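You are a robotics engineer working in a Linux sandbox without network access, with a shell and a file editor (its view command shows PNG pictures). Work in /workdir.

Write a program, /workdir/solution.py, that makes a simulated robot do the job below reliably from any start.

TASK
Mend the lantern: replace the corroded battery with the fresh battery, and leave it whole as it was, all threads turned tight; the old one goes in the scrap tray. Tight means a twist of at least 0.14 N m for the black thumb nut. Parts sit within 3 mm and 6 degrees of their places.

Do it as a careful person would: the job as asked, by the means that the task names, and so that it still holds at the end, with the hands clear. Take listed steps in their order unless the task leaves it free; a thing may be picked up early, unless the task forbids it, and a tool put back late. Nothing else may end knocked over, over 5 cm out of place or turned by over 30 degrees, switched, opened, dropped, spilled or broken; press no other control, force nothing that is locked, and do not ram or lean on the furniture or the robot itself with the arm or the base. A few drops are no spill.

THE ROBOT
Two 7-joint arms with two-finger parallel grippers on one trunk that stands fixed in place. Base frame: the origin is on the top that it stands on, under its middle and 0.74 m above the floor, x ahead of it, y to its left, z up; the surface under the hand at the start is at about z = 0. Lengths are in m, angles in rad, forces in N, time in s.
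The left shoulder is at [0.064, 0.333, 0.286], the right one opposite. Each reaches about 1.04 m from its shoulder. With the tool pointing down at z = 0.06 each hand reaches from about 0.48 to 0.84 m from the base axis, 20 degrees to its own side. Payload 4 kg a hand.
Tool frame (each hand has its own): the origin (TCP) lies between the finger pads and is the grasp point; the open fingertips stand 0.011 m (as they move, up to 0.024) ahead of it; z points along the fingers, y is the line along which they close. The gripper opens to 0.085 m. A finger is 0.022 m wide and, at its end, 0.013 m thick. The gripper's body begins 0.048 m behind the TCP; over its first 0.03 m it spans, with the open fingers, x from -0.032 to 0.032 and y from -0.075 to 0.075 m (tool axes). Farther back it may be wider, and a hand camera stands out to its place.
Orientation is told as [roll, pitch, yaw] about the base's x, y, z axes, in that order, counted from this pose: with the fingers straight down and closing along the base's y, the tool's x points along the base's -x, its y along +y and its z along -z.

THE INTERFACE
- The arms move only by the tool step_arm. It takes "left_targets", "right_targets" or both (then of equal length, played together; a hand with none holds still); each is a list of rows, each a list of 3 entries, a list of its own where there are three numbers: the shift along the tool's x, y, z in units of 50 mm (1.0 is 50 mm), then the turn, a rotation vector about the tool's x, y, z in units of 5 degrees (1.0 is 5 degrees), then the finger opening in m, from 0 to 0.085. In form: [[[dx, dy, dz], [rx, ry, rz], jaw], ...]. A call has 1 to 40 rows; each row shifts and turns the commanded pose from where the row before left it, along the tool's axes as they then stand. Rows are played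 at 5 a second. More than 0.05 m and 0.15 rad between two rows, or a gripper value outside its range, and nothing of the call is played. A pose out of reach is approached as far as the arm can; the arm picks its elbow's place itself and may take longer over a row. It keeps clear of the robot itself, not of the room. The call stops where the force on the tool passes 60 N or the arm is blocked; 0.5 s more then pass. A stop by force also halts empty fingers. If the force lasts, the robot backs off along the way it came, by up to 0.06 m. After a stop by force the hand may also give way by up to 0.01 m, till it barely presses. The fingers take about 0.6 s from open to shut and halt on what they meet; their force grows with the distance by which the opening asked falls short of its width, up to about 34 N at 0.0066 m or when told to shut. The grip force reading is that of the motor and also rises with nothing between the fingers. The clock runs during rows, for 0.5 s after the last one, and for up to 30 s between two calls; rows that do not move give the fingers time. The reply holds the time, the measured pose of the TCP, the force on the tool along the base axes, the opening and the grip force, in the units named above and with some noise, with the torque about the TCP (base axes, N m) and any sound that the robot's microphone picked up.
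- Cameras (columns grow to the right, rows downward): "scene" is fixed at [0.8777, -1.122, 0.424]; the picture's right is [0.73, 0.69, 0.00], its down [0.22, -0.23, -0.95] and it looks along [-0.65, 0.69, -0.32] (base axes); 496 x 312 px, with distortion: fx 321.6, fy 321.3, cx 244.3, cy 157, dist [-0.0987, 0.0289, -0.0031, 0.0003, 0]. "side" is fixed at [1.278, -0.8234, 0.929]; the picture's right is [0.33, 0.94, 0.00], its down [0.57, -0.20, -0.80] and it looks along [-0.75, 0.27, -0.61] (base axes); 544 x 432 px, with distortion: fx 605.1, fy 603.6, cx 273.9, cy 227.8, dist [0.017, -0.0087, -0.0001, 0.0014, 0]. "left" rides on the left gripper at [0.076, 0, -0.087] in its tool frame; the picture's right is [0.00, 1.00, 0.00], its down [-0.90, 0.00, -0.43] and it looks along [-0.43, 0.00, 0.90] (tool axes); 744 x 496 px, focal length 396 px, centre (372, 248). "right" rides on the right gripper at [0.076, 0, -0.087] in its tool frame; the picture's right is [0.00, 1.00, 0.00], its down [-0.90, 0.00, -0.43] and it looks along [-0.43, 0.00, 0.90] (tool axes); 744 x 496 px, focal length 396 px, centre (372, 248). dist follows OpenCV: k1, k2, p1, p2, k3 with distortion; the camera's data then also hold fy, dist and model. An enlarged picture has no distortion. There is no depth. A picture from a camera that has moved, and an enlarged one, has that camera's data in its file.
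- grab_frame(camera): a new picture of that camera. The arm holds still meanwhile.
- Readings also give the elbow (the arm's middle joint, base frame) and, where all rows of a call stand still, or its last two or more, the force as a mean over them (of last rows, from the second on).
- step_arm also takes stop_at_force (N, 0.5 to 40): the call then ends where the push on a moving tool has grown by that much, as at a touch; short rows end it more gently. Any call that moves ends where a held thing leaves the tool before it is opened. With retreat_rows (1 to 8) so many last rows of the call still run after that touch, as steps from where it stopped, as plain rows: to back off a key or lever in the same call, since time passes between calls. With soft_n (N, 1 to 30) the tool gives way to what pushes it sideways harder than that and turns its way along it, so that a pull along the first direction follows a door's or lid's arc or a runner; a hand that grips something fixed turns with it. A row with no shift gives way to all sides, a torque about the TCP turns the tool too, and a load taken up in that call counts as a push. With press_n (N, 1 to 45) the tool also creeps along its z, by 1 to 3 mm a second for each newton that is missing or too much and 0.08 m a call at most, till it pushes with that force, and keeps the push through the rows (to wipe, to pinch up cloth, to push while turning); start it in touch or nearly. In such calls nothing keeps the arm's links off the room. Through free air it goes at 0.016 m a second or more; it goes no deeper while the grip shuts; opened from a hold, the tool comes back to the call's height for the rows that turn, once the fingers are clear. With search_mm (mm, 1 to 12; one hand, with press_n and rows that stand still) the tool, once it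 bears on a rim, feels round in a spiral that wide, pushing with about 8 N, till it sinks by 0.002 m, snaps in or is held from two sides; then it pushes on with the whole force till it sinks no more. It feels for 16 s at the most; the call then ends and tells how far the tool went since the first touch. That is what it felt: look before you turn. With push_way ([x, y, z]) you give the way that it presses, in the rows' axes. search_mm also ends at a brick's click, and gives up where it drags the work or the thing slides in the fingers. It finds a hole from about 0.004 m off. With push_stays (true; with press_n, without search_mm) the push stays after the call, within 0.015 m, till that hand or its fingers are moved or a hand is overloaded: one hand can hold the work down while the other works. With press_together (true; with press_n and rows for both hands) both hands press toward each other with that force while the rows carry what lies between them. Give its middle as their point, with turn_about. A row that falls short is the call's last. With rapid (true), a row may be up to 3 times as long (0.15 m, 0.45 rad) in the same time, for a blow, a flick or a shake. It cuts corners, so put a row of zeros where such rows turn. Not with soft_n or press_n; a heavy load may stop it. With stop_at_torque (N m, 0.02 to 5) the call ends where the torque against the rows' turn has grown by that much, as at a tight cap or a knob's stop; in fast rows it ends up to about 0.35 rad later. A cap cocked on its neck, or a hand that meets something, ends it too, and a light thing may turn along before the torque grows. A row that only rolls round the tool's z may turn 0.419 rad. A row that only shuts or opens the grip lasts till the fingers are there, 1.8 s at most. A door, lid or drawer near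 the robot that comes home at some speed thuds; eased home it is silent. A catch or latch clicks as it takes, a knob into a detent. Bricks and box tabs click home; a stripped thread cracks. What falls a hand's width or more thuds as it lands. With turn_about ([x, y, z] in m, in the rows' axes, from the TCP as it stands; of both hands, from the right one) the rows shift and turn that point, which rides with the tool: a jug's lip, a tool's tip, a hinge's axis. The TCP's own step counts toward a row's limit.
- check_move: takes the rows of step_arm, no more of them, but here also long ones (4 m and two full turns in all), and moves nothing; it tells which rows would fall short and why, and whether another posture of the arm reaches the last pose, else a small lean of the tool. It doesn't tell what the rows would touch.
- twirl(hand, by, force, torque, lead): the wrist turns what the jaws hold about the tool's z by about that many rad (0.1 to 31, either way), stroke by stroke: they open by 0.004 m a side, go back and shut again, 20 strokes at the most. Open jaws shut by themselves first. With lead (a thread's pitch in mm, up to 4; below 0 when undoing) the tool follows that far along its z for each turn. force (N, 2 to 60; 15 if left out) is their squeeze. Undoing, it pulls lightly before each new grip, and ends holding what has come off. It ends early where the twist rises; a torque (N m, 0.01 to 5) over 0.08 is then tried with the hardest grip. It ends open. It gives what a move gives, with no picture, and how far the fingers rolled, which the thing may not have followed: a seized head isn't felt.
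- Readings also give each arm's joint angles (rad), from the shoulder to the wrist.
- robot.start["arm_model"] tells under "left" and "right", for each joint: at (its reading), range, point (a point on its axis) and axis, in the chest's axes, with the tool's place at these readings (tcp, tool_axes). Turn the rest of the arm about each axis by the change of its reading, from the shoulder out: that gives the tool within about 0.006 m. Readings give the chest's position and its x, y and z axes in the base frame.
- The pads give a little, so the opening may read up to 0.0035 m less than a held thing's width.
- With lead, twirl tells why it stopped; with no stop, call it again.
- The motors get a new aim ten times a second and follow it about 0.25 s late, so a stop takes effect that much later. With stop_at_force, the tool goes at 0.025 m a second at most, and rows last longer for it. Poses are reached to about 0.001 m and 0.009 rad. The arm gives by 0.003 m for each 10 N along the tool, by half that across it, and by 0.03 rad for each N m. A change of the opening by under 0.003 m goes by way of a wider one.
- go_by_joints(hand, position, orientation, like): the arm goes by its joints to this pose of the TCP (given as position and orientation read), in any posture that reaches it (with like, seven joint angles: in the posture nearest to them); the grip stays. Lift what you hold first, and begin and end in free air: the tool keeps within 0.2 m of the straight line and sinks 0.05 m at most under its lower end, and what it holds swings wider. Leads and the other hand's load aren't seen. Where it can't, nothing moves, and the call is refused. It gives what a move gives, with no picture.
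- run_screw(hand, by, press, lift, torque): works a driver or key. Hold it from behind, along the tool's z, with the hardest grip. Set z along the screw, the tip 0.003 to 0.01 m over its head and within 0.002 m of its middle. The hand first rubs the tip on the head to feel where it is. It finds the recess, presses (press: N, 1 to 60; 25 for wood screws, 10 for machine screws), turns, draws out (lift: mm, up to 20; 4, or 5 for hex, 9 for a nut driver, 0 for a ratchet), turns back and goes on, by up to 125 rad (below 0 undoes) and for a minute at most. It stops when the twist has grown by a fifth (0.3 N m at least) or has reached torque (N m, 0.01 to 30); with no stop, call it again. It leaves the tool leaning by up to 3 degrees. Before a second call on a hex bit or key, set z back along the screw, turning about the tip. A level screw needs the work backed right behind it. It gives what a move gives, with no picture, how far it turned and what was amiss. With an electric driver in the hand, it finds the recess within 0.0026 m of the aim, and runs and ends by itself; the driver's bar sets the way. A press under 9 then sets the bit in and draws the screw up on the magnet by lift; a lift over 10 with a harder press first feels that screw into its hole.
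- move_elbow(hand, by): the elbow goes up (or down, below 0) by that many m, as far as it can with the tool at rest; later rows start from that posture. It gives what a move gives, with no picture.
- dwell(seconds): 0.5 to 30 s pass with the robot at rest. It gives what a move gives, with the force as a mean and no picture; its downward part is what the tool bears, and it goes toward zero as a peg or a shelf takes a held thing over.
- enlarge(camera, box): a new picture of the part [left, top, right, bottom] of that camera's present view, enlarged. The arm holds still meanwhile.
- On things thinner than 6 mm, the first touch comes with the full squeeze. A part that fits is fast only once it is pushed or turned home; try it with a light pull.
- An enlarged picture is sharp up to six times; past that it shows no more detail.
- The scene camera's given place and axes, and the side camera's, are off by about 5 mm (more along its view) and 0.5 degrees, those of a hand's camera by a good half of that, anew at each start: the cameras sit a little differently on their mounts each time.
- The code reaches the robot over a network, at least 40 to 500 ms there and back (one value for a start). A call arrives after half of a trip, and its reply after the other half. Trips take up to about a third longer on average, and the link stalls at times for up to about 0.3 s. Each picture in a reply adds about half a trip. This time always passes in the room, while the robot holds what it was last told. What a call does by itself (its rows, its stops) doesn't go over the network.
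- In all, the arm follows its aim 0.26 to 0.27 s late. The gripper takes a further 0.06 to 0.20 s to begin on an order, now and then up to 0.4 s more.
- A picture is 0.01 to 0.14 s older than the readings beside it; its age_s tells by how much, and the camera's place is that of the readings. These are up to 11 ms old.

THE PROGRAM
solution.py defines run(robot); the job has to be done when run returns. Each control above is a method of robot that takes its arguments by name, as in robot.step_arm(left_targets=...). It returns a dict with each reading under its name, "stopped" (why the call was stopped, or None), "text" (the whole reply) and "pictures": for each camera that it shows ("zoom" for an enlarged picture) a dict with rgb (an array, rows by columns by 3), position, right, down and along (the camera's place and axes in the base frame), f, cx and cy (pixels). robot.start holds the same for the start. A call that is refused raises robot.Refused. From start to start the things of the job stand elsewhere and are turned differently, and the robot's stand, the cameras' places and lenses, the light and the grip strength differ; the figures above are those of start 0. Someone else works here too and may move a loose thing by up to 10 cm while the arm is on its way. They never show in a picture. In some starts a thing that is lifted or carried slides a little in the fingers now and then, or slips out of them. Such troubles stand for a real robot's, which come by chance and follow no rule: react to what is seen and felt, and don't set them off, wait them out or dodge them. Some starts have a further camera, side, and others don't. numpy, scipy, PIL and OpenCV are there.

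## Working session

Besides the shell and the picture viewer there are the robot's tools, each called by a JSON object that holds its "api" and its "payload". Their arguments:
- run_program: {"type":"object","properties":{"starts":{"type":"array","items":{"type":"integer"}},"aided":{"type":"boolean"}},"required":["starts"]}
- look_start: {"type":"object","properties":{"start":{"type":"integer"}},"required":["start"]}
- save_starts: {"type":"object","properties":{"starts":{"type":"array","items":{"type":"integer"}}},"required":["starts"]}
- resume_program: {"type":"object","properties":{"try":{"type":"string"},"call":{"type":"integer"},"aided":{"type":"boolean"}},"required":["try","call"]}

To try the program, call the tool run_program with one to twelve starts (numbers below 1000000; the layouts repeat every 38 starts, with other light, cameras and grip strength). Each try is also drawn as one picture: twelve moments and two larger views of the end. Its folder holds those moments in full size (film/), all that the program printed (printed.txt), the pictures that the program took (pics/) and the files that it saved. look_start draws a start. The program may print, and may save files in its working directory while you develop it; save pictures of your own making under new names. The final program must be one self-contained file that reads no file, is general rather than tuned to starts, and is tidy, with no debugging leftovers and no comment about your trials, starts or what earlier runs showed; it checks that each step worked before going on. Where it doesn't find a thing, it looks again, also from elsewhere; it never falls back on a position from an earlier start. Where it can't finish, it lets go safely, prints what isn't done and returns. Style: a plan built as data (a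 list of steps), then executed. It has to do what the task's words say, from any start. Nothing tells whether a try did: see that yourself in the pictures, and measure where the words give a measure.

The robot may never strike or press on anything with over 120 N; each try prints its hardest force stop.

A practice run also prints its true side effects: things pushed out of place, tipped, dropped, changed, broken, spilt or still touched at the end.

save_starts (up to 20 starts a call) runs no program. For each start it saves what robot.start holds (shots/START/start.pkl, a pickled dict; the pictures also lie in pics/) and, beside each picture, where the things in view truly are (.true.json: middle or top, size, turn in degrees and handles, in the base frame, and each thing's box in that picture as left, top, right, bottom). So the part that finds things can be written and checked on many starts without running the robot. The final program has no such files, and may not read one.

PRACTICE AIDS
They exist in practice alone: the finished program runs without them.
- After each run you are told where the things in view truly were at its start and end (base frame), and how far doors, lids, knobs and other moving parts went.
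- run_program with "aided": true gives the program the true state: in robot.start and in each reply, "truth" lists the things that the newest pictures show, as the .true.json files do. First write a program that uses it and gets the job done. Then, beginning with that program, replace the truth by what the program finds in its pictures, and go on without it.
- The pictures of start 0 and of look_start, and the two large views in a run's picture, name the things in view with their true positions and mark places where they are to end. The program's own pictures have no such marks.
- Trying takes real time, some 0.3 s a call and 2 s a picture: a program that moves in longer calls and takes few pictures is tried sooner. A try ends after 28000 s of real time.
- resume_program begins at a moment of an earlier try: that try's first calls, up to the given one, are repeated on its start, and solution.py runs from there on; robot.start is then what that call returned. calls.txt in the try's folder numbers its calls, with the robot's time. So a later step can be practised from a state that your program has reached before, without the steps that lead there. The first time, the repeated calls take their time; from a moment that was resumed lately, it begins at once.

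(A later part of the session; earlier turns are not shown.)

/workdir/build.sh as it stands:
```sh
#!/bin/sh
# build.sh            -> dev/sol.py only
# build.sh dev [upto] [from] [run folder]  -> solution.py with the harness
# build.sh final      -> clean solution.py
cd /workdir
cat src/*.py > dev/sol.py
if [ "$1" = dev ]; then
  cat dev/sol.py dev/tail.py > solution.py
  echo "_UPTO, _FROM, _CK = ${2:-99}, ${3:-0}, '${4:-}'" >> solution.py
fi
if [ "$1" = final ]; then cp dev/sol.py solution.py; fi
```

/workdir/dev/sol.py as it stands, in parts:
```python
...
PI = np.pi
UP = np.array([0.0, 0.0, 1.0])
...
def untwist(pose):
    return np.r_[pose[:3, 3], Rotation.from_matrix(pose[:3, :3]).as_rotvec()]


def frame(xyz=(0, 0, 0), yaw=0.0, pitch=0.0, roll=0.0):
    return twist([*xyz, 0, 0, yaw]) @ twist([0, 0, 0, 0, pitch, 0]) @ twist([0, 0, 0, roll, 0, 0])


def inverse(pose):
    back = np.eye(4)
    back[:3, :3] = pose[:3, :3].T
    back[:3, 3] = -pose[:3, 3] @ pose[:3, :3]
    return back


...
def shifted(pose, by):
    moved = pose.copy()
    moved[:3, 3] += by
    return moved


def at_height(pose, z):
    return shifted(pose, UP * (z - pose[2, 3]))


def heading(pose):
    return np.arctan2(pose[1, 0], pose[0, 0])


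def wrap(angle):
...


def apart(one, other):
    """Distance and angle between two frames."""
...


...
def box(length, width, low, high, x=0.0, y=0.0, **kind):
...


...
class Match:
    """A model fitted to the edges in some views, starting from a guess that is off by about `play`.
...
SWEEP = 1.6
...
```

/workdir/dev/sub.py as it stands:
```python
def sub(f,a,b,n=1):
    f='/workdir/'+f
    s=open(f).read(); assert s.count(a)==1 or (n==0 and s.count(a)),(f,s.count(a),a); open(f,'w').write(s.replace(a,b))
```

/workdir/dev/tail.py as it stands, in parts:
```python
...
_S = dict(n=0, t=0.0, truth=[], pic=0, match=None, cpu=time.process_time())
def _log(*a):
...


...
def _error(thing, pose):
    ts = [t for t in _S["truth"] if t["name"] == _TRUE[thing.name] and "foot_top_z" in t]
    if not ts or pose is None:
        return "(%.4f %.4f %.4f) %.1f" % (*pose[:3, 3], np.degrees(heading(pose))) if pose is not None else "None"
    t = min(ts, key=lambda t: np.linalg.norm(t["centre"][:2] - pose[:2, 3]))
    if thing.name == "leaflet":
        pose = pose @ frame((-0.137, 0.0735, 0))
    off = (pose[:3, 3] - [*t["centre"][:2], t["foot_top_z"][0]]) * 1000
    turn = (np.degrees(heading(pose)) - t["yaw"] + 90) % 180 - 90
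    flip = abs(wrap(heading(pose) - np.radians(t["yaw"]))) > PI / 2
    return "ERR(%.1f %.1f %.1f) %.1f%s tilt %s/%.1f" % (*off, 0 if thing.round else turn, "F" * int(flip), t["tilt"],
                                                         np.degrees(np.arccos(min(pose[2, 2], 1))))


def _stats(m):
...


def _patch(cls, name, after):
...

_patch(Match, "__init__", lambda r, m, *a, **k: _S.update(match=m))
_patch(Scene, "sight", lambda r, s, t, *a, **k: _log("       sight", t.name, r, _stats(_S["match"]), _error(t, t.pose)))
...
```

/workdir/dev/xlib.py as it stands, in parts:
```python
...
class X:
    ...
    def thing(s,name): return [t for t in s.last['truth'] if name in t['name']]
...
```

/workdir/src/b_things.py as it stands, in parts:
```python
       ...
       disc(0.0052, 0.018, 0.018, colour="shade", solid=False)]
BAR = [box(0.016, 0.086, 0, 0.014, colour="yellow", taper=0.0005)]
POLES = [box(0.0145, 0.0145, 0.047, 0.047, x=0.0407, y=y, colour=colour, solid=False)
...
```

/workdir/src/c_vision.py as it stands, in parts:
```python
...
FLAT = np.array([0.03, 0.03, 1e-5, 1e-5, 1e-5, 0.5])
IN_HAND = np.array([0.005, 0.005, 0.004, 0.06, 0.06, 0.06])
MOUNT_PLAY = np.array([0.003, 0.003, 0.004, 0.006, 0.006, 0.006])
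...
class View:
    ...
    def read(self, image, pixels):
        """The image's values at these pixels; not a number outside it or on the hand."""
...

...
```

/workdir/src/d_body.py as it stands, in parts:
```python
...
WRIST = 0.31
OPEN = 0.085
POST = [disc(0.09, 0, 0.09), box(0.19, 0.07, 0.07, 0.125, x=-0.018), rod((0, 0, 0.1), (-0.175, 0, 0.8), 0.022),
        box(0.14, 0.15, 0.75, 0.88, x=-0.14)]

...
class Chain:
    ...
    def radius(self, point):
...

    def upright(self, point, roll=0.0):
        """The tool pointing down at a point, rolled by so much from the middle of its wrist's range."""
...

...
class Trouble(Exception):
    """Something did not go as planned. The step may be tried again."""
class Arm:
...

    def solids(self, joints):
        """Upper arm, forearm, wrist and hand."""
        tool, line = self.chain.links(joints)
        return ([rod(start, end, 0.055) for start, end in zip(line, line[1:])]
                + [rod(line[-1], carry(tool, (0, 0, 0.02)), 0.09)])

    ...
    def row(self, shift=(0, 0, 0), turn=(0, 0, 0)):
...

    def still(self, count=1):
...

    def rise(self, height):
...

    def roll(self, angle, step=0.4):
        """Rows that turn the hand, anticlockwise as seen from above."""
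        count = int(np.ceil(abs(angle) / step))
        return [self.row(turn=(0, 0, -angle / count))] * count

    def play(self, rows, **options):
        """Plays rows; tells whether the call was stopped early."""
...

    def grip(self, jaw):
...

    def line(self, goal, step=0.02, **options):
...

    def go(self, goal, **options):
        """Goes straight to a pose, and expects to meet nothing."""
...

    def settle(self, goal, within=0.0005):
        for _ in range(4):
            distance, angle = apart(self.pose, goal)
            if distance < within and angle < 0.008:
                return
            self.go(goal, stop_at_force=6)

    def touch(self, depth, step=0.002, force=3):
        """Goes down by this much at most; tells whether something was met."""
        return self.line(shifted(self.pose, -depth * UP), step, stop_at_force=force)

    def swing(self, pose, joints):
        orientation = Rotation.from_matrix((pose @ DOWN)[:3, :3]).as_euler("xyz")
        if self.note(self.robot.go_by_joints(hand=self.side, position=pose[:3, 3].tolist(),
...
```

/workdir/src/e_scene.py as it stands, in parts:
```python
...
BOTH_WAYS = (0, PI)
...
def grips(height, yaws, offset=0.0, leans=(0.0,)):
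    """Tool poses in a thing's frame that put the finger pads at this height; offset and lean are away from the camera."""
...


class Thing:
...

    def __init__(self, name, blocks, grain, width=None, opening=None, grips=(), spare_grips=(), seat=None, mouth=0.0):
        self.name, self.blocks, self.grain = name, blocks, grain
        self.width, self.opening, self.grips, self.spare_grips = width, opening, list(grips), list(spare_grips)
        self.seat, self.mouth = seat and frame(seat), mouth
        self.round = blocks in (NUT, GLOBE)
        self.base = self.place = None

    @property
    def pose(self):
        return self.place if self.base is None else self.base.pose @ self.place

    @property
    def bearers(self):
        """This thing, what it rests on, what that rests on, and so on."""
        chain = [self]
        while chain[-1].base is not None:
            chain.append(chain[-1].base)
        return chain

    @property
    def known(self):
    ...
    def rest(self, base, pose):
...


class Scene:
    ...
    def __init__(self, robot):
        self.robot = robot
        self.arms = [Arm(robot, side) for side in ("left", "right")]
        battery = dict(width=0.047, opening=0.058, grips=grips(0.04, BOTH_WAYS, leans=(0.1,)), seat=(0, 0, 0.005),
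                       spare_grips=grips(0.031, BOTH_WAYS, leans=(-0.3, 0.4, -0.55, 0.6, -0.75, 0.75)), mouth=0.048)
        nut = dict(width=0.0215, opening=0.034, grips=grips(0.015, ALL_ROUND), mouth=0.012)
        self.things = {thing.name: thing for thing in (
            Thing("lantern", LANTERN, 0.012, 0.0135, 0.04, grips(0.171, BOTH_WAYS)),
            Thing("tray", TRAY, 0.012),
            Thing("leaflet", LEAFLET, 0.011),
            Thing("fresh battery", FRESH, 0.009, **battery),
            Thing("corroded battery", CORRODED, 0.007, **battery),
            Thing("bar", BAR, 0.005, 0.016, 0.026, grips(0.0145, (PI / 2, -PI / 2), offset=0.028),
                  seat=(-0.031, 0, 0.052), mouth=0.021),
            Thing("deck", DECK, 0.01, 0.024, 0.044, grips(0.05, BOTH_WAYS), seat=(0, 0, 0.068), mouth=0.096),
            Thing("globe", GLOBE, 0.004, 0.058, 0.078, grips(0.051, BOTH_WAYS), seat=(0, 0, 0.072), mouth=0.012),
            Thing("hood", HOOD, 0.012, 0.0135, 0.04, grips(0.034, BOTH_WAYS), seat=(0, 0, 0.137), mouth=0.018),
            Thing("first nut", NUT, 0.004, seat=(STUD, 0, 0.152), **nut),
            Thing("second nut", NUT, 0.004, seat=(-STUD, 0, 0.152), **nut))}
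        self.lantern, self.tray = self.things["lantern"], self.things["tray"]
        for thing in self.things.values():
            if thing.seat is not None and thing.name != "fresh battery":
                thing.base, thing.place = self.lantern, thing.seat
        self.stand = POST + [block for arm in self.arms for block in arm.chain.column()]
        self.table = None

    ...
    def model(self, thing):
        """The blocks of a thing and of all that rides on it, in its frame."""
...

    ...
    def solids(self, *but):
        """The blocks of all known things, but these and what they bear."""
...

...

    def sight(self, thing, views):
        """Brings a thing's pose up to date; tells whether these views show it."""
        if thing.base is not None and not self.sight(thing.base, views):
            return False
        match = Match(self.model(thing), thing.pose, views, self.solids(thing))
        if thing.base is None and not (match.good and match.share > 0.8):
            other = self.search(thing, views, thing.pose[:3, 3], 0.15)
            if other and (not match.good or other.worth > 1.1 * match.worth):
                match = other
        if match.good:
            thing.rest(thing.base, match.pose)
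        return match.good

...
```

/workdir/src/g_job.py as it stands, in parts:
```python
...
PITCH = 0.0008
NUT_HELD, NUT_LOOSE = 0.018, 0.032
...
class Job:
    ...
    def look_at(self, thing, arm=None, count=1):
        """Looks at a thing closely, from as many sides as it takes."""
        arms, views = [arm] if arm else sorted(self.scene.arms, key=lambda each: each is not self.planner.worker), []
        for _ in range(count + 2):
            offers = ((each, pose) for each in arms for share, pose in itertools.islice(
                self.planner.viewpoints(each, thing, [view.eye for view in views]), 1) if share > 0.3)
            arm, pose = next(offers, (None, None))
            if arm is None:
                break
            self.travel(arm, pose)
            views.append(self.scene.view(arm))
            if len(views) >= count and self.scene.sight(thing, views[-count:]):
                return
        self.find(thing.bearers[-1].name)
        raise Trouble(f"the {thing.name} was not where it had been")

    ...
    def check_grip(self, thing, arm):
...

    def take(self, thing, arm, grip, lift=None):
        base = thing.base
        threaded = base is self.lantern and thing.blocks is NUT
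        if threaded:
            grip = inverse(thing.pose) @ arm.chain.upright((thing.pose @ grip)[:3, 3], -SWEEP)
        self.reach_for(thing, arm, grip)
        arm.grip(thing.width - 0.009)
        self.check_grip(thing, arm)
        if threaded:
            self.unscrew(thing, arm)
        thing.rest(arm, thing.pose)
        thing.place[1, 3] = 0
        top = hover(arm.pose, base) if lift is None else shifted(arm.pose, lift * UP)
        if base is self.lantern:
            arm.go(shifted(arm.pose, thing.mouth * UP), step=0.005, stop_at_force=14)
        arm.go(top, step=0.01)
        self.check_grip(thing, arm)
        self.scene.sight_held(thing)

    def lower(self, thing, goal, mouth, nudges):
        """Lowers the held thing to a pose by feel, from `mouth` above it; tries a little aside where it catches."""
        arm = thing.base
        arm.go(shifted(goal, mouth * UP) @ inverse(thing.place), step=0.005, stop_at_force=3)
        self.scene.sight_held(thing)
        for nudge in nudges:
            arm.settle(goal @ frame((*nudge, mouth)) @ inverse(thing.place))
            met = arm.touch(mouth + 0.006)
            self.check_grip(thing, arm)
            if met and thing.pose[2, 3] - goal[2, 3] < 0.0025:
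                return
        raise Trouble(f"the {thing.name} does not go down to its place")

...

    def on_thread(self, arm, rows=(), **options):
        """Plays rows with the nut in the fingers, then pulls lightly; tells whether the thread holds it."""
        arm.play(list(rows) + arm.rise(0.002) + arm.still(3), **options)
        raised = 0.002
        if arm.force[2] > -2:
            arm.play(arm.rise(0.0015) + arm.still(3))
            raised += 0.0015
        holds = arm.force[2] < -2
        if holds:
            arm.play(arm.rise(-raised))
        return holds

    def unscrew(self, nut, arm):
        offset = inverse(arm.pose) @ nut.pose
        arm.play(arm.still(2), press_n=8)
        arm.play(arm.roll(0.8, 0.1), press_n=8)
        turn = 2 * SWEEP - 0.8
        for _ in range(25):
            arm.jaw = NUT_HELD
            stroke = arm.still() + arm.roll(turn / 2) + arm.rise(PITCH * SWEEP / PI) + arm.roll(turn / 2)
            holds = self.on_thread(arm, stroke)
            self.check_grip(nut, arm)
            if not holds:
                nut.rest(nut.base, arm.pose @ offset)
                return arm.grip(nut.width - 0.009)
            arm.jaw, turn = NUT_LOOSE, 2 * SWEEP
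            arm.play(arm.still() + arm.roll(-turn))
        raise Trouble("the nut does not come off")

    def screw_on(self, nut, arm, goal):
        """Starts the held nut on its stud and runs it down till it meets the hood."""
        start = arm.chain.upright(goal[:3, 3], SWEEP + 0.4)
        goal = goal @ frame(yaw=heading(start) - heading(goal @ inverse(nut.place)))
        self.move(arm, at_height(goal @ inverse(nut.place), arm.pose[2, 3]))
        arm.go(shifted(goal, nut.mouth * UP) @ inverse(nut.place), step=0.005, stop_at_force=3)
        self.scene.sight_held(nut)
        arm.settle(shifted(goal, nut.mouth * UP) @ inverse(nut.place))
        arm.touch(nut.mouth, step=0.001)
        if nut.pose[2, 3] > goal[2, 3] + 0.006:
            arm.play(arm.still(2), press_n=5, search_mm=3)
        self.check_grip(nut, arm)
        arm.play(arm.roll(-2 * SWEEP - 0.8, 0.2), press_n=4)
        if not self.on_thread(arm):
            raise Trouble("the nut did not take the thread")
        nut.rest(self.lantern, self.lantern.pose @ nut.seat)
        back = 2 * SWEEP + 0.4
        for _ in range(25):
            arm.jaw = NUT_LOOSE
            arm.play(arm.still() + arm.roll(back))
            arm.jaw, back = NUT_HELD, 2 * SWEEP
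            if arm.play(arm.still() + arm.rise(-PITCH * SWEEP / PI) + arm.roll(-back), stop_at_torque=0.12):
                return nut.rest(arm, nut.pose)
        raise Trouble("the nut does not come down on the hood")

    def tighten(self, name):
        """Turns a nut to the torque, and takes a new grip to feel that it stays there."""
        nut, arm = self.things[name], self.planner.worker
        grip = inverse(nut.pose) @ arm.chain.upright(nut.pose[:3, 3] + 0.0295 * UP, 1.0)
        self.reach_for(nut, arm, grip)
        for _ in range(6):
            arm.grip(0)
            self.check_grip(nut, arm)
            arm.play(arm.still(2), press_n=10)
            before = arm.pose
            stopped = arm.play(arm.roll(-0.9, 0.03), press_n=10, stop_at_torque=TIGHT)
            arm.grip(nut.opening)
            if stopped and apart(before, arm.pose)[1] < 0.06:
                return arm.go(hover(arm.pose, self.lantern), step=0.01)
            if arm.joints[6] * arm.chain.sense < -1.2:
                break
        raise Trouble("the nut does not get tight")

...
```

```bash
cd /workdir/dev && python - <<'EOF'
from sub import sub
sub('src/g_job.py','''    def on_thread(self, arm, rows=(), **options):
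        """Plays rows with the nut in the fingers, then pulls lightly; tells whether the thread holds it."""
        arm.play(list(rows) + arm.rise(0.002) + arm.still(3), **options)
        raised = 0.002
        if arm.force[2] > -2:
            arm.play(arm.rise(0.0015) + arm.still(3))
            raised += 0.0015
        holds = arm.force[2] < -2
        if holds:
            arm.play(arm.rise(-raised))
        return holds
''','''    def on_thread(self, arm):
        """Pulls lightly on the nut in the fingers; tells whether the thread holds it."""
        start = arm.pose[2, 3]
        for _ in range(8):
            arm.play(arm.rise(0.0012 + GIVE * max(arm.force[2], 0)) + arm.still(3))
            if arm.force[2] < -2.5:
                return True
            if arm.pose[2, 3] > start + 0.0025:
                return False
        raise Trouble("the hand does not rise")
''')
sub('src/g_job.py','''        offset = inverse(arm.pose) @ nut.pose
        arm.play(arm.still(2), press_n=8)
        arm.play(arm.roll(0.8, 0.1), press_n=8)
        turn = 2 * SWEEP - 0.8
        for _ in range(25):
            arm.jaw = NUT_HELD
            stroke = arm.still() + arm.roll(turn / 2) + arm.rise(PITCH * SWEEP / PI) + arm.roll(turn / 2)
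            holds = self.on_thread(arm, stroke)
            self.check_grip(nut, arm)
            if not holds:
                nut.rest(nut.base, arm.pose @ offset)
                return arm.grip(nut.width - 0.009)
            arm.jaw, turn = NUT_LOOSE, 2 * SWEEP
            arm.play(arm.still() + arm.roll(-turn))
        raise Trouble("the nut does not come off")
''','''        """Turns the gripped nut, stroke by stroke, till a light pull lifts it."""
        offset, start = inverse(arm.pose) @ nut.pose, arm.pose
        arm.play(arm.still(2), press_n=8)
        arm.play(arm.roll(0.8, 0.1), press_n=8)
        arm.play(arm.relax() + arm.roll(2 * SWEEP - 0.8) + arm.still(2))
        for stroke in range(1, 25):
            self.check_grip(nut, arm)
            if not self.on_thread(arm):
                nut.rest(nut.base, arm.pose @ offset)
                return arm.grip(nut.width - 0.009)
            self.regrip(arm, shifted(start, min(stroke * PITCH * SWEEP / PI, 0.005) * UP))
            arm.play(arm.still() + arm.roll(2 * SWEEP) + arm.still(2))
        raise Trouble("the nut does not come off")

    def regrip(self, arm, pose):
        """Opens the fingers a little and turns back to that pose. The next row shuts them."""
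        arm.jaw = NUT_LOOSE
        back = (heading(pose) - heading(arm.pose) + PI) % (2 * PI) - PI
        back -= 2 * PI * round((back + arm.joints[6] * arm.chain.sense) / (2 * PI))
        arm.play(arm.still() + arm.relax() + [arm.row(shift=(inverse(arm.pose) @ pose)[:3, 3])] + arm.roll(back))
        arm.jaw = NUT_HELD
''')
sub('src/g_job.py','''        back = 2 * SWEEP + 0.4
        for _ in range(25):
            arm.jaw = NUT_LOOSE
            arm.play(arm.still() + arm.roll(back))
            arm.jaw, back = NUT_HELD, 2 * SWEEP
            if arm.play(arm.still() + arm.rise(-PITCH * SWEEP / PI) + arm.roll(-back), stop_at_torque=0.12):
                return nut.rest(arm, nut.pose)
''','''        start, lowest = arm.chain.upright(arm.pose[:3, 3], SWEEP), (goal @ inverse(nut.place))[2, 3]
        nut.rest(self.lantern, self.lantern.pose @ nut.seat)
        for stroke in range(25):
            self.regrip(arm, at_height(start, max(start[2, 3] - stroke * PITCH * SWEEP / PI, lowest)))
            if arm.play(arm.still() + arm.roll(-2 * SWEEP), stop_at_torque=0.12):
                return nut.rest(arm, nut.pose)
''')
sub('src/g_job.py','''            raise Trouble("the nut did not take the thread")
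        nut.rest(self.lantern, self.lantern.pose @ nut.seat)
''','''            raise Trouble("the nut did not take the thread")
''')
sub('src/g_job.py','''        arm.touch(nut.mouth, step=0.001)
''','''        arm.press(nut.mouth, 4)
''')
sub('src/g_job.py','''stop_at_force=14)''','''stop_at_force=thing.weight + 4)''')
sub('src/g_job.py','''        arm.go(top, step=0.01)
        self.check_grip(thing, arm)
''','''        arm.go(top, step=0.01)
        self.check_grip(thing, arm)
        if arm.force[2] < -thing.weight - 4:
            raise Trouble(f"something hangs on the {thing.name}")
''')
sub('src/g_job.py','''            arm.settle(goal @ frame((*nudge, mouth)) @ inverse(thing.place))
            met = arm.touch(mouth + 0.006)
            self.check_grip(thing, arm)
            if met and thing.pose[2, 3] - goal[2, 3] < 0.0025:
                return
''','''            arm.settle(goal @ frame((*nudge, mouth)) @ inverse(thing.place), 0.0005 if len(nudges) > 1 else 0.002)
            if len(nudges) > 1:
                arm.press(mouth, 3)
            else:
                arm.touch(mouth + 0.006)
            self.check_grip(thing, arm)
            if thing.pose[2, 3] - goal[2, 3] < 0.0025:
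                return
''')
sub('src/d_body.py','''    def settle(self, goal, within=0.0005):
        for _ in range(4):
            distance, angle = apart(self.pose, goal)
            if distance < within and angle < 0.008:
                return
            self.go(goal, stop_at_force=6)
''','''    def settle(self, goal, within=0.0005):
        """Goes to a pose, and again till the hand is this near to it sideways: each move lands a little off."""
        for _ in range(10):
            x, y, z = self.pose[:3, 3] - goal[:3, 3]
            if np.hypot(x, y) < within and abs(z) < within + 0.001 and apart(self.pose, goal)[1] < 0.009:
                return
            self.line(goal, 0.005, stop_at_force=6)

    def press(self, depth, force):
        """Creeps straight down, by about this much, and then pushes with that force."""
        for _ in range(int(depth / 0.06) + 1):
            self.play(self.still(int(min(depth, 0.06) / 0.003) + 4), press_n=force, push_way=(-self.pose[2, :3]).tolist())
''')
sub('src/d_body.py','''    def roll(self, angle''','''    def relax(self):
        """The row that takes the push or pull off the tool."""
        return self.rise(GIVE * self.force[2])

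    def roll(self, angle''')
sub('src/d_body.py','''OPEN = 0.085
''','''OPEN = 0.085
GIVE = 0.0003
''')
sub('src/e_scene.py','''seat=None, mouth=0.0):
        self.name, self.blocks, self.grain = name, blocks, grain''','''seat=None, mouth=0.0, weight=0.0):
        self.name, self.blocks, self.grain, self.weight = name, blocks, grain, weight''')
sub('src/e_scene.py','''-0.75, 0.75)), mouth=0.048)''','''-0.75, 0.75)), mouth=0.048, weight=4.5)''')
sub('src/e_scene.py','''grips(0.171, BOTH_WAYS)),''','''grips(0.171, BOTH_WAYS), weight=10),''')
sub('src/e_scene.py','''mouth=0.096)''','''mouth=0.096, weight=1)''')
sub('src/e_scene.py','''mouth=0.018)''','''mouth=0.018, weight=1)''')
sub('src/e_scene.py','''    def sight(self, thing, views):
        """Brings a thing's pose up to date; tells whether these views show it."""
        if thing.base is not None and not self.sight(thing.base, views):
            return False
        match = Match(self.model(thing), thing.pose, views, self.solids(thing))
        if thing.base is None and not (match.good and match.share > 0.8):
''','''    def sight(self, thing, views, sure=0.8):
        """Brings a thing's pose up to date; tells whether these views show it."""
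        if thing.base is not None and not self.sight(thing.base, views, 0.6):
            return False
        match = Match(self.model(thing), thing.pose, views, self.solids(thing))
        if thing.base is None and not (match.good and match.share > sure):
''')
sub('src/g_job.py','''        arms, views = [arm] if arm else sorted(self.scene.arms, key=lambda each: each is not self.planner.worker), []
''','''        arms, views = [arm] if arm else sorted(self.scene.arms, key=lambda each: (
            each is not self.planner.worker, each.chain.radius(thing.pose[:3, 3]))), []
''')
sub('dev/tail.py','''_patch(Match, "__init__", lambda r, m, *a, **k: _S.update(match=m))''','''_patch(Match, "__init__", lambda r, m, *a, **k: _S.update(match=m) if sys._getframe(2).f_code.co_name.startswith("sight") else
       _log("       match", _stats(m), np.round(untwist(a[2][0].mount) * 1000, 1)) if sys._getframe(2).f_code.co_name in ("calibrate",) else None)''')
EOF
cd ..; ./build.sh dev; grep -n "def regrip" -A8 src/g_job.py
```

```text
303:    def regrip(self, arm, pose):
304-        """Opens the fingers a little and turns back to that pose. The next row shuts them."""
305-        arm.jaw = NUT_LOOSE
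306-        back = (heading(pose) - heading(arm.pose) + PI) % (2 * PI) - PI
307-        back -= 2 * PI * round((back + arm.joints[6] * arm.chain.sense) / (2 * PI))
308-        arm.play(arm.still() + arm.relax() + [arm.row(shift=(inverse(arm.pose) @ pose)[:3, 3])] + arm.roll(back))
309-        arm.jaw = NUT_HELD
310-
311-    def screw_on(self, nut, arm, goal):
```

```bash
cd /workdir/dev && python - <<'EOF'
from sub import sub
sub('src/g_job.py','''    def regrip(self, arm, pose):
        """Opens the fingers a little and turns back to that pose. The next row shuts them."""
        arm.jaw = NUT_LOOSE
        back = (heading(pose) - heading(arm.pose) + PI) % (2 * PI) - PI
        back -= 2 * PI * round((back + arm.joints[6] * arm.chain.sense) / (2 * PI))
        arm.play(arm.still() + arm.relax() + [arm.row(shift=(inverse(arm.pose) @ pose)[:3, 3])] + arm.roll(back))
        arm.jaw = NUT_HELD
''','''    def regrip(self, arm, pose, roll):
        """Opens the fingers a little, goes to the place of that pose and rolls back. The next row shuts them."""
        arm.jaw = NUT_LOOSE
        shift = (inverse(arm.pose) @ pose)[:3, 3]
        arm.play(arm.still() + arm.relax() + [arm.row(shift)] + arm.roll(roll - arm.rolled))
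        arm.jaw = NUT_HELD
''')
sub('src/g_job.py','''0.005) * UP))
''','''0.005) * UP), -SWEEP)
''')
sub('src/g_job.py','''        start, lowest = arm.chain.upright(arm.pose[:3, 3], SWEEP), (goal''','''        start, lowest = arm.pose, (goal''')
sub('src/g_job.py','''PI, lowest)))''','''PI, lowest)), SWEEP)''')
sub('src/g_job.py','''arm.joints[6] * arm.chain.sense < -1.2''','''arm.rolled < -1.2''')
sub('src/d_body.py','''    def solids(self, joints):''','''    @property
    def rolled(self):
        """How far the hand is rolled from the middle of its wrist's range."""
        return self.joints[6] * self.chain.sense

    def solids(self, joints):''')
sub('src/c_vision.py','''IN_HAND = np.array([0.005, 0.005, 0.004, 0.06, 0.06, 0.06])''','''IN_HAND = np.array([0.001, 0.0003, 0.002, 0.005, 0.05, 0.005])''')
sub('src/b_things.py','''BAR = [box(0.016, 0.086,''','''BAR = [box(0.086, 0.016,''')
sub('src/e_scene.py','''grips(0.0145, (PI / 2, -PI / 2), offset=0.028),
                  seat=(-0.031, 0, 0.052), mouth=0.021)''','''grips(0.0145, BOTH_WAYS, offset=0.028),
                  seat=frame((-0.031, 0, 0.052), PI / 2), mouth=0.021)''')
sub('src/e_scene.py','''self.seat, self.mouth = seat and frame(seat), mouth''','''self.seat, self.mouth = seat, mouth''')
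import re
s=open('/workdir/src/e_scene.py').read()
s=re.sub(r'seat=\(([^()]*)\)',r'seat=frame((\1))',s); open('/workdir/src/e_scene.py','w').write(s)
sub('src/g_job.py','''        thing.rest(arm, thing.pose)
        thing.place[1, 3] = 0
''','''        turn = heading(arm.pose) + PI - heading(thing.pose)
        thing.rest(arm, thing.pose @ frame(yaw=turn if thing.round else wrap(2 * turn) / 2))
        thing.place[1, 3] = 0
''')
sub('dev/tail.py','''    turn = (np''','''    if thing.name == "bar":
        pose = pose @ frame(yaw=PI / 2)
    turn = (np''')
EOF
cd ..; ./build.sh dev; grep -n "seat=" src/e_scene.py
```

```text
22:    def __init__(self, name, blocks, grain, width=None, opening=None, grips=(), spare_grips=(), seat=None, mouth=0.0, weight=0.0):
59:        battery = dict(width=0.047, opening=0.058, grips=grips(0.04, BOTH_WAYS, leans=(0.1,)), seat=frame((0, 0, 0.005)),
69:                  seat=frame((-0.031, 0, 0.052), PI / 2), mouth=0.021),
70:            Thing("deck", DECK, 0.01, 0.024, 0.044, grips(0.05, BOTH_WAYS), seat=frame((0, 0, 0.068)), mouth=0.096, weight=1),
71:            Thing("globe", GLOBE, 0.004, 0.058, 0.078, grips(0.051, BOTH_WAYS), seat=frame((0, 0, 0.072)), mouth=0.012),
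72:            Thing("hood", HOOD, 0.012, 0.0135, 0.04, grips(0.034, BOTH_WAYS), seat=frame((0, 0, 0.137)), mouth=0.018, weight=1),
73:            Thing("first nut", NUT, 0.004, seat=frame((STUD, 0, 0.152)), **nut),
74:            Thing("second nut", NUT, 0.004, seat=frame((-STUD, 0, 0.152)), **nut))}
```

{"api": "run_program", "payload": {"starts": [0,8,2,6], "aided": true}}

```text
start 0: the program ran to its end; ended at 1151 s after 474 calls; force stops 0; side effects: ln battery is still touched; picture: runs/023_start0/film.png
truly, at the start (base frame, m): red lantern body middle [0.278, -0.412, 0.08], turned -118.0 degrees; fresh battery middle [0.553, -0.535, 0.024], turned 24.0 degrees; white lamp deck middle [0.278, -0.412, 0.101], turned -118.0 degrees; clear lantern globe middle [0.278, -0.412, 0.107], turned -118.0 degrees; red lantern hood middle [0.278, -0.412, 0.159], turned -118.0 degrees; black thumb nut middle [0.308, -0.356, 0.161], turned -118.0 degrees; black thumb nut middle [0.248, -0.468, 0.161], turned -118.0 degrees; scrap top [0.467, -0.662, 0.004], turned -46.0 degrees; leaflet middle [0.443, -0.074, 0.133], turned -29.0 degrees; scrap tray middle [0.467, -0.662, 0.016], turned -46.0 degrees
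truly, at the end (base frame, m): red lantern body middle [0.322, -0.416, 0.08], turned -114.0 degrees; fresh battery middle [0.322, -0.418, 0.223], turned -114.0 degrees; yellow hold-down bar middle [0.434, -0.279, 0.007], turned -82.0 degrees; white lamp deck middle [0.111, 0.12, 0.033], turned -50.0 degrees; clear lantern globe middle [0.464, -0.456, 0.035], turned 153.0 degrees; red lantern hood middle [0.585, -0.354, 0.022], turned 177.0 degrees; black thumb nut middle [0.459, -0.355, 0.009], turned -126.0 degrees; black thumb nut middle [0.411, -0.53, 0.009], turned 135.0 degrees; corroded battery middle [0.468, -0.662, 0.028], turned -166.0 degrees; scrap top [0.467, -0.662, 0.004], turned -46.0 degrees; scrap tray middle [0.467, -0.662, 0.016], turned -46.0 degrees; leaflet middle [0.443, -0.074, 0.133], turned -29.0 degrees
put in the fresh battery: the hand was stopped on its way
put in the fresh battery: the fresh battery has moved
put in the fresh battery: the fresh battery does not go down to its place
put in the fresh battery: the fresh battery does not go down to its place
put in the fresh battery: the fresh battery does not go down to its place
Not done: put in the fresh battery; put back the bar; put back the deck; put back the globe; put back the hood; screw on the second nut; screw on the first nut; tighten the first nut; tighten the second nut; return the lantern to its place; take the hands away
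sim 1151 real 1227 cpu 75 calls 474 pics 83

start 8: the program ran to its end; ended at 1251 s after 531 calls; force stops 0; side effects: ln battery is still touched; picture: runs/023_start8/film.png
truly, at the start (base frame, m): red lantern body middle [0.283, -0.36, 0.08], turned -81.0 degrees; fresh battery middle [0.167, -0.161, 0.024], turned -171.0 degrees; white lamp deck middle [0.283, -0.36, 0.101], turned -81.0 degrees; clear lantern globe middle [0.283, -0.36, 0.107], turned -81.0 degrees; red lantern hood middle [0.283, -0.36, 0.159], turned -81.0 degrees; black thumb nut middle [0.273, -0.297, 0.161], turned -81.0 degrees; black thumb nut middle [0.293, -0.424, 0.161], turned -81.0 degrees; scrap top [0.364, -0.592, 0.004], turned -63.0 degrees; leaflet middle [0.49, -0.122, 0.133], turned -36.0 degrees; scrap tray middle [0.364, -0.592, 0.016], turned -63.0 degrees
truly, at the end (base frame, m): red lantern body middle [0.322, -0.362, 0.08], turned -33.0 degrees; fresh battery middle [0.324, -0.365, 0.22], turned -34.0 degrees; yellow hold-down bar middle [0.51, -0.38, 0.007], turned 84.0 degrees; white lamp deck middle [0.112, 0.121, 0.033], turned 130.0 degrees; clear lantern globe middle [0.235, 0.024, 0.035], turned 109.0 degrees; red lantern hood middle [0.536, -0.504, 0.022], turned 25.0 degrees; black thumb nut middle [0.461, -0.306, 0.009], turned -157.0 degrees; black thumb nut middle [0.46, -0.43, 0.009], turned -169.0 degrees; corroded battery middle [0.366, -0.593, 0.028], turned -3.0 degrees; scrap top [0.364, -0.592, 0.004], turned -63.0 degrees; leaflet middle [0.49, -0.122, 0.133], turned -36.0 degrees; scrap tray middle [0.364, -0.592, 0.016], turned -63.0 degrees
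put in the fresh battery: the arm found no way
put in the fresh battery: the fresh battery does not go down to its place
put in the fresh battery: the fresh battery does not go down to its place
put in the fresh battery: the fresh battery does not go down to its place
put in the fresh battery: the fresh battery does not go down to its place
Not done: put in the fresh battery; put back the bar; put back the deck; put back the globe; put back the hood; screw on the second nut; screw on the first nut; tighten the first nut; tighten the second nut; return the lantern to its place; take the hands away
sim 1251 real 1378 cpu 95 calls 531 pics 90

start 2: the program ran to its end; ended at 1381 s after 573 calls; force stops 0; side effects: ln battery is still touched; picture: runs/023_start2/film.png
truly, at the start (base frame, m): red lantern body middle [0.358, -0.297, 0.08], turned -84.0 degrees; fresh battery middle [0.195, -0.412, 0.024], turned -47.0 degrees; white lamp deck middle [0.358, -0.297, 0.101], turned -84.0 degrees; clear lantern globe middle [0.358, -0.297, 0.107], turned -84.0 degrees; red lantern hood middle [0.358, -0.297, 0.159], turned -84.0 degrees; black thumb nut middle [0.351, -0.234, 0.161], turned -84.0 degrees; black thumb nut middle [0.365, -0.361, 0.161], turned -84.0 degrees; scrap top [0.504, -0.579, 0.004], turned -72.0 degrees; leaflet middle [0.511, -0.096, 0.133], turned -51.0 degrees; scrap tray middle [0.504, -0.579, 0.016], turned -72.0 degrees
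truly, at the end (base frame, m): red lantern body middle [0.362, -0.294, 0.08], turned -79.0 degrees; fresh battery middle [0.362, -0.298, 0.219], turned -79.0 degrees; yellow hold-down bar middle [0.31, -0.081, 0.007], turned -137.0 degrees; white lamp deck middle [0.211, 0.045, 0.033], turned 68.0 degrees; clear lantern globe middle [0.54, -0.379, 0.035], turned -4.0 degrees; red lantern hood middle [0.311, -0.58, 0.022], turned -45.0 degrees; black thumb nut middle [0.485, -0.305, 0.009], turned 136.0 degrees; black thumb nut middle [0.462, -0.43, 0.009], turned 152.0 degrees; corroded battery middle [0.506, -0.581, 0.028], turned -12.0 degrees; scrap top [0.504, -0.579, 0.004], turned -72.0 degrees; leaflet middle [0.511, -0.096, 0.133], turned -51.0 degrees; scrap tray middle [0.504, -0.579, 0.016], turned -72.0 degrees
scrap the corroded battery: the hand was stopped on its way
scrap the corroded battery: the hand was stopped on its way
put in the fresh battery: the fresh battery does not go down to its place
put in the fresh battery: the fresh battery does not go down to its place
put in the fresh battery: the fresh battery does not go down to its place
put in the fresh battery: the fresh battery does not go down to its place
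put in the fresh battery: the fresh battery does not go down to its place
Not done: put in the fresh battery; put back the bar; put back the deck; put back the globe; put back the hood; screw on the second nut; screw on the first nut; tighten the first nut; tighten the second nut; return the lantern to its place; take the hands away
sim 1381 real 1478 cpu 87 calls 573 pics 106

start 6: the program ran to its end; ended at 1495 s after 540 calls; force stops 0; side effects: ln battery is still touched; picture: runs/023_start6/film.png
truly, at the start (base frame, m): red lantern body middle [0.202, -0.245, 0.08], turned -92.0 degrees; fresh battery middle [0.503, -0.393, 0.024], turned -87.0 degrees; white lamp deck middle [0.202, -0.245, 0.101], turned -92.0 degrees; clear lantern globe middle [0.202, -0.245, 0.107], turned -92.0 degrees; red lantern hood middle [0.202, -0.245, 0.159], turned -92.0 degrees; black thumb nut middle [0.204, -0.181, 0.161], turned -92.0 degrees; black thumb nut middle [0.199, -0.309, 0.161], turned -92.0 degrees; scrap top [0.422, -0.572, 0.004], turned -68.0 degrees; leaflet middle [0.373, -0.014, 0.133], turned -51.0 degrees; scrap tray middle [0.422, -0.572, 0.016], turned -68.0 degrees
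truly, at the end (base frame, m): red lantern body middle [0.34, -0.281, 0.08], turned -44.0 degrees; fresh battery middle [0.341, -0.283, 0.214], turned -44.0 degrees; yellow hold-down bar middle [0.16, -0.004, 0.007], turned 29.0 degrees; white lamp deck middle [-0.216, -0.03, 0.033], turned 132.0 degrees; clear lantern globe middle [0.286, -0.606, 0.035], turned -61.0 degrees; red lantern hood middle [0.085, 0.17, 0.022], turned -147.0 degrees; black thumb nut middle [0.536, -0.256, 0.009], turned 138.0 degrees; black thumb nut middle [0.411, -0.43, 0.009], turned -178.0 degrees; corroded battery middle [0.425, -0.574, 0.028], turned -7.0 degrees; scrap top [0.422, -0.572, 0.004], turned -68.0 degrees; leaflet middle [0.373, -0.014, 0.133], turned -51.0 degrees; scrap tray middle [0.422, -0.572, 0.016], turned -68.0 degrees
find the things on it: the leaflet is not to be seen
scrap the corroded battery: the hand was stopped on its way
put in the fresh battery: the fresh battery does not go down to its place
put in the fresh battery: the fresh battery does not go down to its place
put in the fresh battery: the fresh battery does not go down to its place
put in the fresh battery: the fresh battery does not go down to its place
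put in the fresh battery: the fresh battery does not go down to its place
Not done: put in the fresh battery; put back the bar; put back the deck; put back the globe; put back the hood; screw on the second nut; screw on the first nut; tighten the first nut; tighten the second nut; return the lantern to its place; take the hands away
sim 1495 real 1568 cpu 136 calls 540 pics 96
```

```bash
cd /workdir; cat > lg.sh <<'EOF'
#!/bin/sh
# lg.sh run start step [lines]
awk -v s="==== $3 " 'index($0,"====")==1{on=index($0,s)==1} on' runs/$1_start$2/log.txt | sed -E 's/[a-z_>]*>([a-z_]+>[a-z_]+) /\1 /; s/STOP stopped in row ([0-9]+) \([a-z]+ hand\): (.{30}).*/STOP r\1 \2/; s/step_ //; s/go_by/J/' | grep -v "grab_" | cut -c1-150 | head -${4:-70}
EOF
chmod +x lg.sh; ./lg.sh 023 0 12 75; grep -h "held" runs/023_start*/log.txt | grep -v "sight_held" | awk '{print $2}' | sort | uniq -c
```

```text
==== 12 put in the fresh battery (call 309)
 310 t800 J r move>swing (0.5515 -0.5362 0.1519) y-2.73 w0.0590 F(0.3 -0.3 -0.2)
 311 t801 r reach_for>grip (0.5514 -0.5362 0.1518) y-2.73 w0.0590 F(0.0 -0.0 -0.1)
       sight fresh battery True good 77/95 doubt 0.1 ERR(-1.2 -0.6 -0.0) -0.0 tilt 0/0.0
 313 t805 r reach_for>go (0.5516 -0.5363 0.0880) y-2.73 w0.0590 F(-0.3 -0.2 -0.2)
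       search fresh battery None 
       sight fresh battery False BAD 15/116 doubt 0.6 ERR(-62.2 23.4 -0.0) 2.0 tilt 0/0.0
 315 t807 r reach_for>settle (0.5533 -0.5347 0.0871) y-2.72 w0.0590 F(0.4 -0.2 0.6)
 316 t809 r reach_for>go (0.5530 -0.5352 0.0670) y-2.73 w0.0590 F(-0.7 -0.3 0.7) STOP r6 the force on the tool changed 
!!!! TROUBLE the hand was stopped on its way [('put_in', 1450), ('bring', 1319), ('take', 1246), ('reach_for', 1228), ('go', 625)]
 317 t810 l recover>grip (0.2337 0.2119 0.4004) y2.54 w0.0851 F(-0.1 0.1 -0.0)
 318 t812 r recover>grip (0.5532 -0.5350 0.0668) y-2.73 w0.0715 F(-0.3 0.0 0.3)
 319 t820 r recover (0.5550 -0.5348 0.2485) y-2.72 w0.0715 F(0.7 -0.3 0.0)
==== 12 put in the fresh battery (call 319)
 320 t822 J r move>swing (0.5525 -0.5351 0.1523) y-2.73 w0.0715 F(0.4 0.5 -0.4)
 321 t823 r reach_for>grip (0.5524 -0.5350 0.1522) y-2.73 w0.0590 F(0.1 0.2 -0.0)
       search fresh battery good 48/67 doubt 0.2 ERR(-0.6 -0.8 0.0) 0.1 tilt 0/0.0
       sight fresh battery True BAD 13/95 doubt 0.7 ERR(-0.6 -0.8 0.0) 0.1 tilt 0/0.0
!!!! TROUBLE the fresh battery has moved [('put_in', 1450), ('bring', 1319), ('take', 1246), ('reach_for', 1227)]
 323 t825 l recover>grip (0.2337 0.2118 0.4004) y2.54 w0.0851 F(0.1 -0.2 0.0)
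 324 t827 r recover>grip (0.5524 -0.5350 0.1522) y-2.73 w0.0716 F(-0.1 -0.1 0.0)
 325 t832 r recover (0.5525 -0.5353 0.2502) y-2.73 w0.0716 F(-0.2 0.1 -0.4)
==== 12 put in the fresh battery (call 325)
 326 t834 J r move>swing (0.6146 -0.5589 0.1519) y-2.75 w0.0716 F(-0.3 -1.2 0.5)
 327 t835 r reach_for>grip (0.6151 -0.5595 0.1520) y-2.75 w0.0589 F(-0.0 -0.2 -0.2)
       sight fresh battery True good 88/95 doubt 0.1 ERR(-1.0 -1.1 -0.0) 0.2 tilt 0/0.0
 329 t839 r reach_for>go (0.6140 -0.5596 0.0876) y-2.76 w0.0589 F(-0.2 0.8 -0.7)
       sight fresh battery True good 104/116 doubt 0.1 ERR(-1.0 -1.3 -0.0) 0.2 tilt 0/0.0
 331 t840 r reach_for>settle (0.6140 -0.5595 0.0867) y-2.75 w0.0589 F(-0.1 0.3 -0.5)
 332 t843 r reach_for>go (0.6138 -0.5593 0.0522) y-2.75 w0.0589 F(0.6 -0.8 0.4)
       sight fresh battery True good 118/124 doubt 0.1 ERR(-1.2 -1.5 -0.0) 0.3 tilt 0/0.0
 334 t844 r reach_for>settle (0.6137 -0.5607 0.0514) y-2.75 w0.0589 F(-0.1 -0.2 -0.3)
 335 t846 r take>grip (0.6141 -0.5603 0.0517) y-2.75 w0.0468 F(0.1 0.7 0.5)
 336 t849 r take>go (0.6136 -0.5614 0.1530) y-2.75 w0.0468 F(0.2 0.6 -4.7)
       held fresh battery True good 106/108 doubt 0.2 ERR(-2.0 -1.3 -0.5) 0.2 tilt 0/0.1 in hand [ 4.3  0.5 52.4]
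 338 t854 J r move>swing (0.2515 -0.3470 0.2203) y-2.53 w0.0468 F(-0.5 -0.7 -4.8)
 339 t855 J r move>swing (0.2519 -0.3468 0.1885) y-2.53 w0.0468 F(0.4 -0.3 -4.5)
 341 t857 J r move>swing (0.2520 -0.3469 0.2201) y-2.53 w0.0468 F(0.5 0.6 -4.7)
 342 t862 J r move>swing (0.3919 -0.2764 0.2683) y2.60 w0.0468 F(0.0 -0.9 -5.3)
       sight lantern True good 120/132 doubt 0.1 ERR(0.2 -0.1 0.0) 0.1 tilt 0/0.0
 344 t866 J r move>swing (0.3222 -0.4172 0.2501) y1.16 w0.0468 F(0.3 -0.3 -4.1)
       held fresh battery True good 108/108 doubt 0.2 ERR(-0.3 0.8 -0.1) 0.2 tilt 0/0.2 in hand [ 5.   0.4 52. ]
 346 t873 r lower>go (0.3224 -0.4140 0.1053) y1.16 w0.0468 F(-0.8 0.3 -4.2)
       held fresh battery True good 89/107 doubt 0.2 ERR(-0.1 0.9 0.2) 0.3 tilt 0/0.2 in hand [ 5.4  0.4 51.9]
 348 t874 r lower>settle (0.3230 -0.4161 0.1053) y1.16 w0.0468 F(0.2 -0.2 -5.0)
 349 t879 r lower>press (0.3230 -0.4155 0.0853) y1.16 w0.0468 F(0.1 -0.1 -4.8)
 350 t881 r lower>settle (0.3238 -0.4154 0.1041) y1.15 w0.0468 F(0.7 0.5 -4.9)
 351 t882 r lower>settle (0.3230 -0.4143 0.1052) y1.16 w0.0468 F(1.6 -0.6 -4.7)
 352 t883 r lower>settle (0.3230 -0.4158 0.1048) y1.16 w0.0468 F(0.1 -0.3 -4.5)
 353 t884 r lower>settle (0.3230 -0.4157 0.1053) y1.16 w0.0468 F(0.0 1.8 -4.7)
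 354 t886 r lower>settle (0.3238 -0.4148 0.1058) y1.15 w0.0468 F(-0.5 -0.1 -4.4)
 355 t887 r lower>settle (0.3225 -0.4155 0.1051) y1.16 w0.0468 F(0.4 0.2 -3.9)
 356 t888 r lower>settle (0.3233 -0.4146 0.1048) y1.16 w0.0468 F(-0.5 0.3 -5.0)
 357 t892 r lower>press (0.3236 -0.4143 0.0845) y1.16 w0.0468 F(0.0 0.2 -4.8)
 358 t894 r lower>settle (0.3213 -0.4169 0.1055) y1.16 w0.0468 F(0.0 0.5 -4.8)
 359 t896 r lower>settle (0.3222 -0.4168 0.1059) y1.15 w0.0468 F(-0.2 0.3 -3.9)
 360 t900 r lower>press (0.3219 -0.4169 0.0856) y1.15 w0.0468 F(0.1 -0.1 -4.8)
 361 t902 r lower>settle (0.3247 -0.4162 0.1057) y1.16 w0.0468 F(-0.1 -0.6 -5.2)
 362 t903 r lower>settle (0.3229 -0.4158 0.1053) y1.16 w0.0468 F(0.0 -0.6 -4.8)
 363 t904 r lower>settle (0.3237 -0.4163 0.1045) y1.16 w0.0468 F(-0.6 0.2 -5.2)
 364 t909 r lower>press (0.3242 -0.4166 0.0847) y1.16 w0.0468 F(0.2 0.1 -4.9)
 365 t911 r lower>settle (0.3215 -0.4146 0.1047) y1.16 w0.0468 F(0.2 0.7 -5.4)
 366 t912 r lower>settle (0.3213 -0.4160 0.1053) y1.16 w0.0468 F(-1.2 -0.4 -4.2)
 367 t913 r lower>settle (0.3231 -0.4159 0.1058) y1.16 w0.0468 F(0.2 -0.8 -3.9)
 368 t914 r lower>settle (0.3215 -0.4159 0.1053) y1.16 w0.0468 F(-0.2 -0.6 -5.1)
 369 t916 r lower>settle (0.3222 -0.4149 0.1048) y1.16 w0.0468 F(0.4 0.0 -4.5)
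 370 t917 r lower>settle (0.3215 -0.4156 0.1052) y1.16 w0.0468 F(-0.2 -0.8 -4.1)
 371 t921 r lower>press (0.3214 -0.4159 0.0847) y1.16 w0.0468 F(0.1 -0.1 -4.8)
 372 t923 r lower>settle (0.3229 -0.4137 0.1054) y1.16 w0.0468 F(0.2 0.2 -4.9)
 373 t924 r lower>settle (0.3234 -0.4136 0.1051) y1.16 w0.0468 F(0.3 -0.9 -4.9)
 374 t926 r lower>settle (0.3247 -0.4145 0.1046) y1.16 w0.0468 F(0.4 -0.3 -4.3)
 375 t927 r lower>settle (0.3238 -0.4149 0.1059) y1.16 w0.0468 F(-0.3 0.4 -4.3)
 376 t928 r lower>settle (0.3229 -0.4139 0.1054) y1.16 w0.0468 F(-0.5 -0.3 -4.1)
 377 t929 r lower>settle (0.3240 -0.4141 0.1050) y1.16 w0.0468 F(0.5 0.3 -4.2)
 378 t934 r lower>press (0.3246 -0.4142 0.0850) y1.16 w0.0468 F(0.1 0.0 -4.9)
     12 bar
     12 corroded
     12 deck
     12 first
     50 fresh
     12 globe
     12 hood
      6 lantern
     12 second
```

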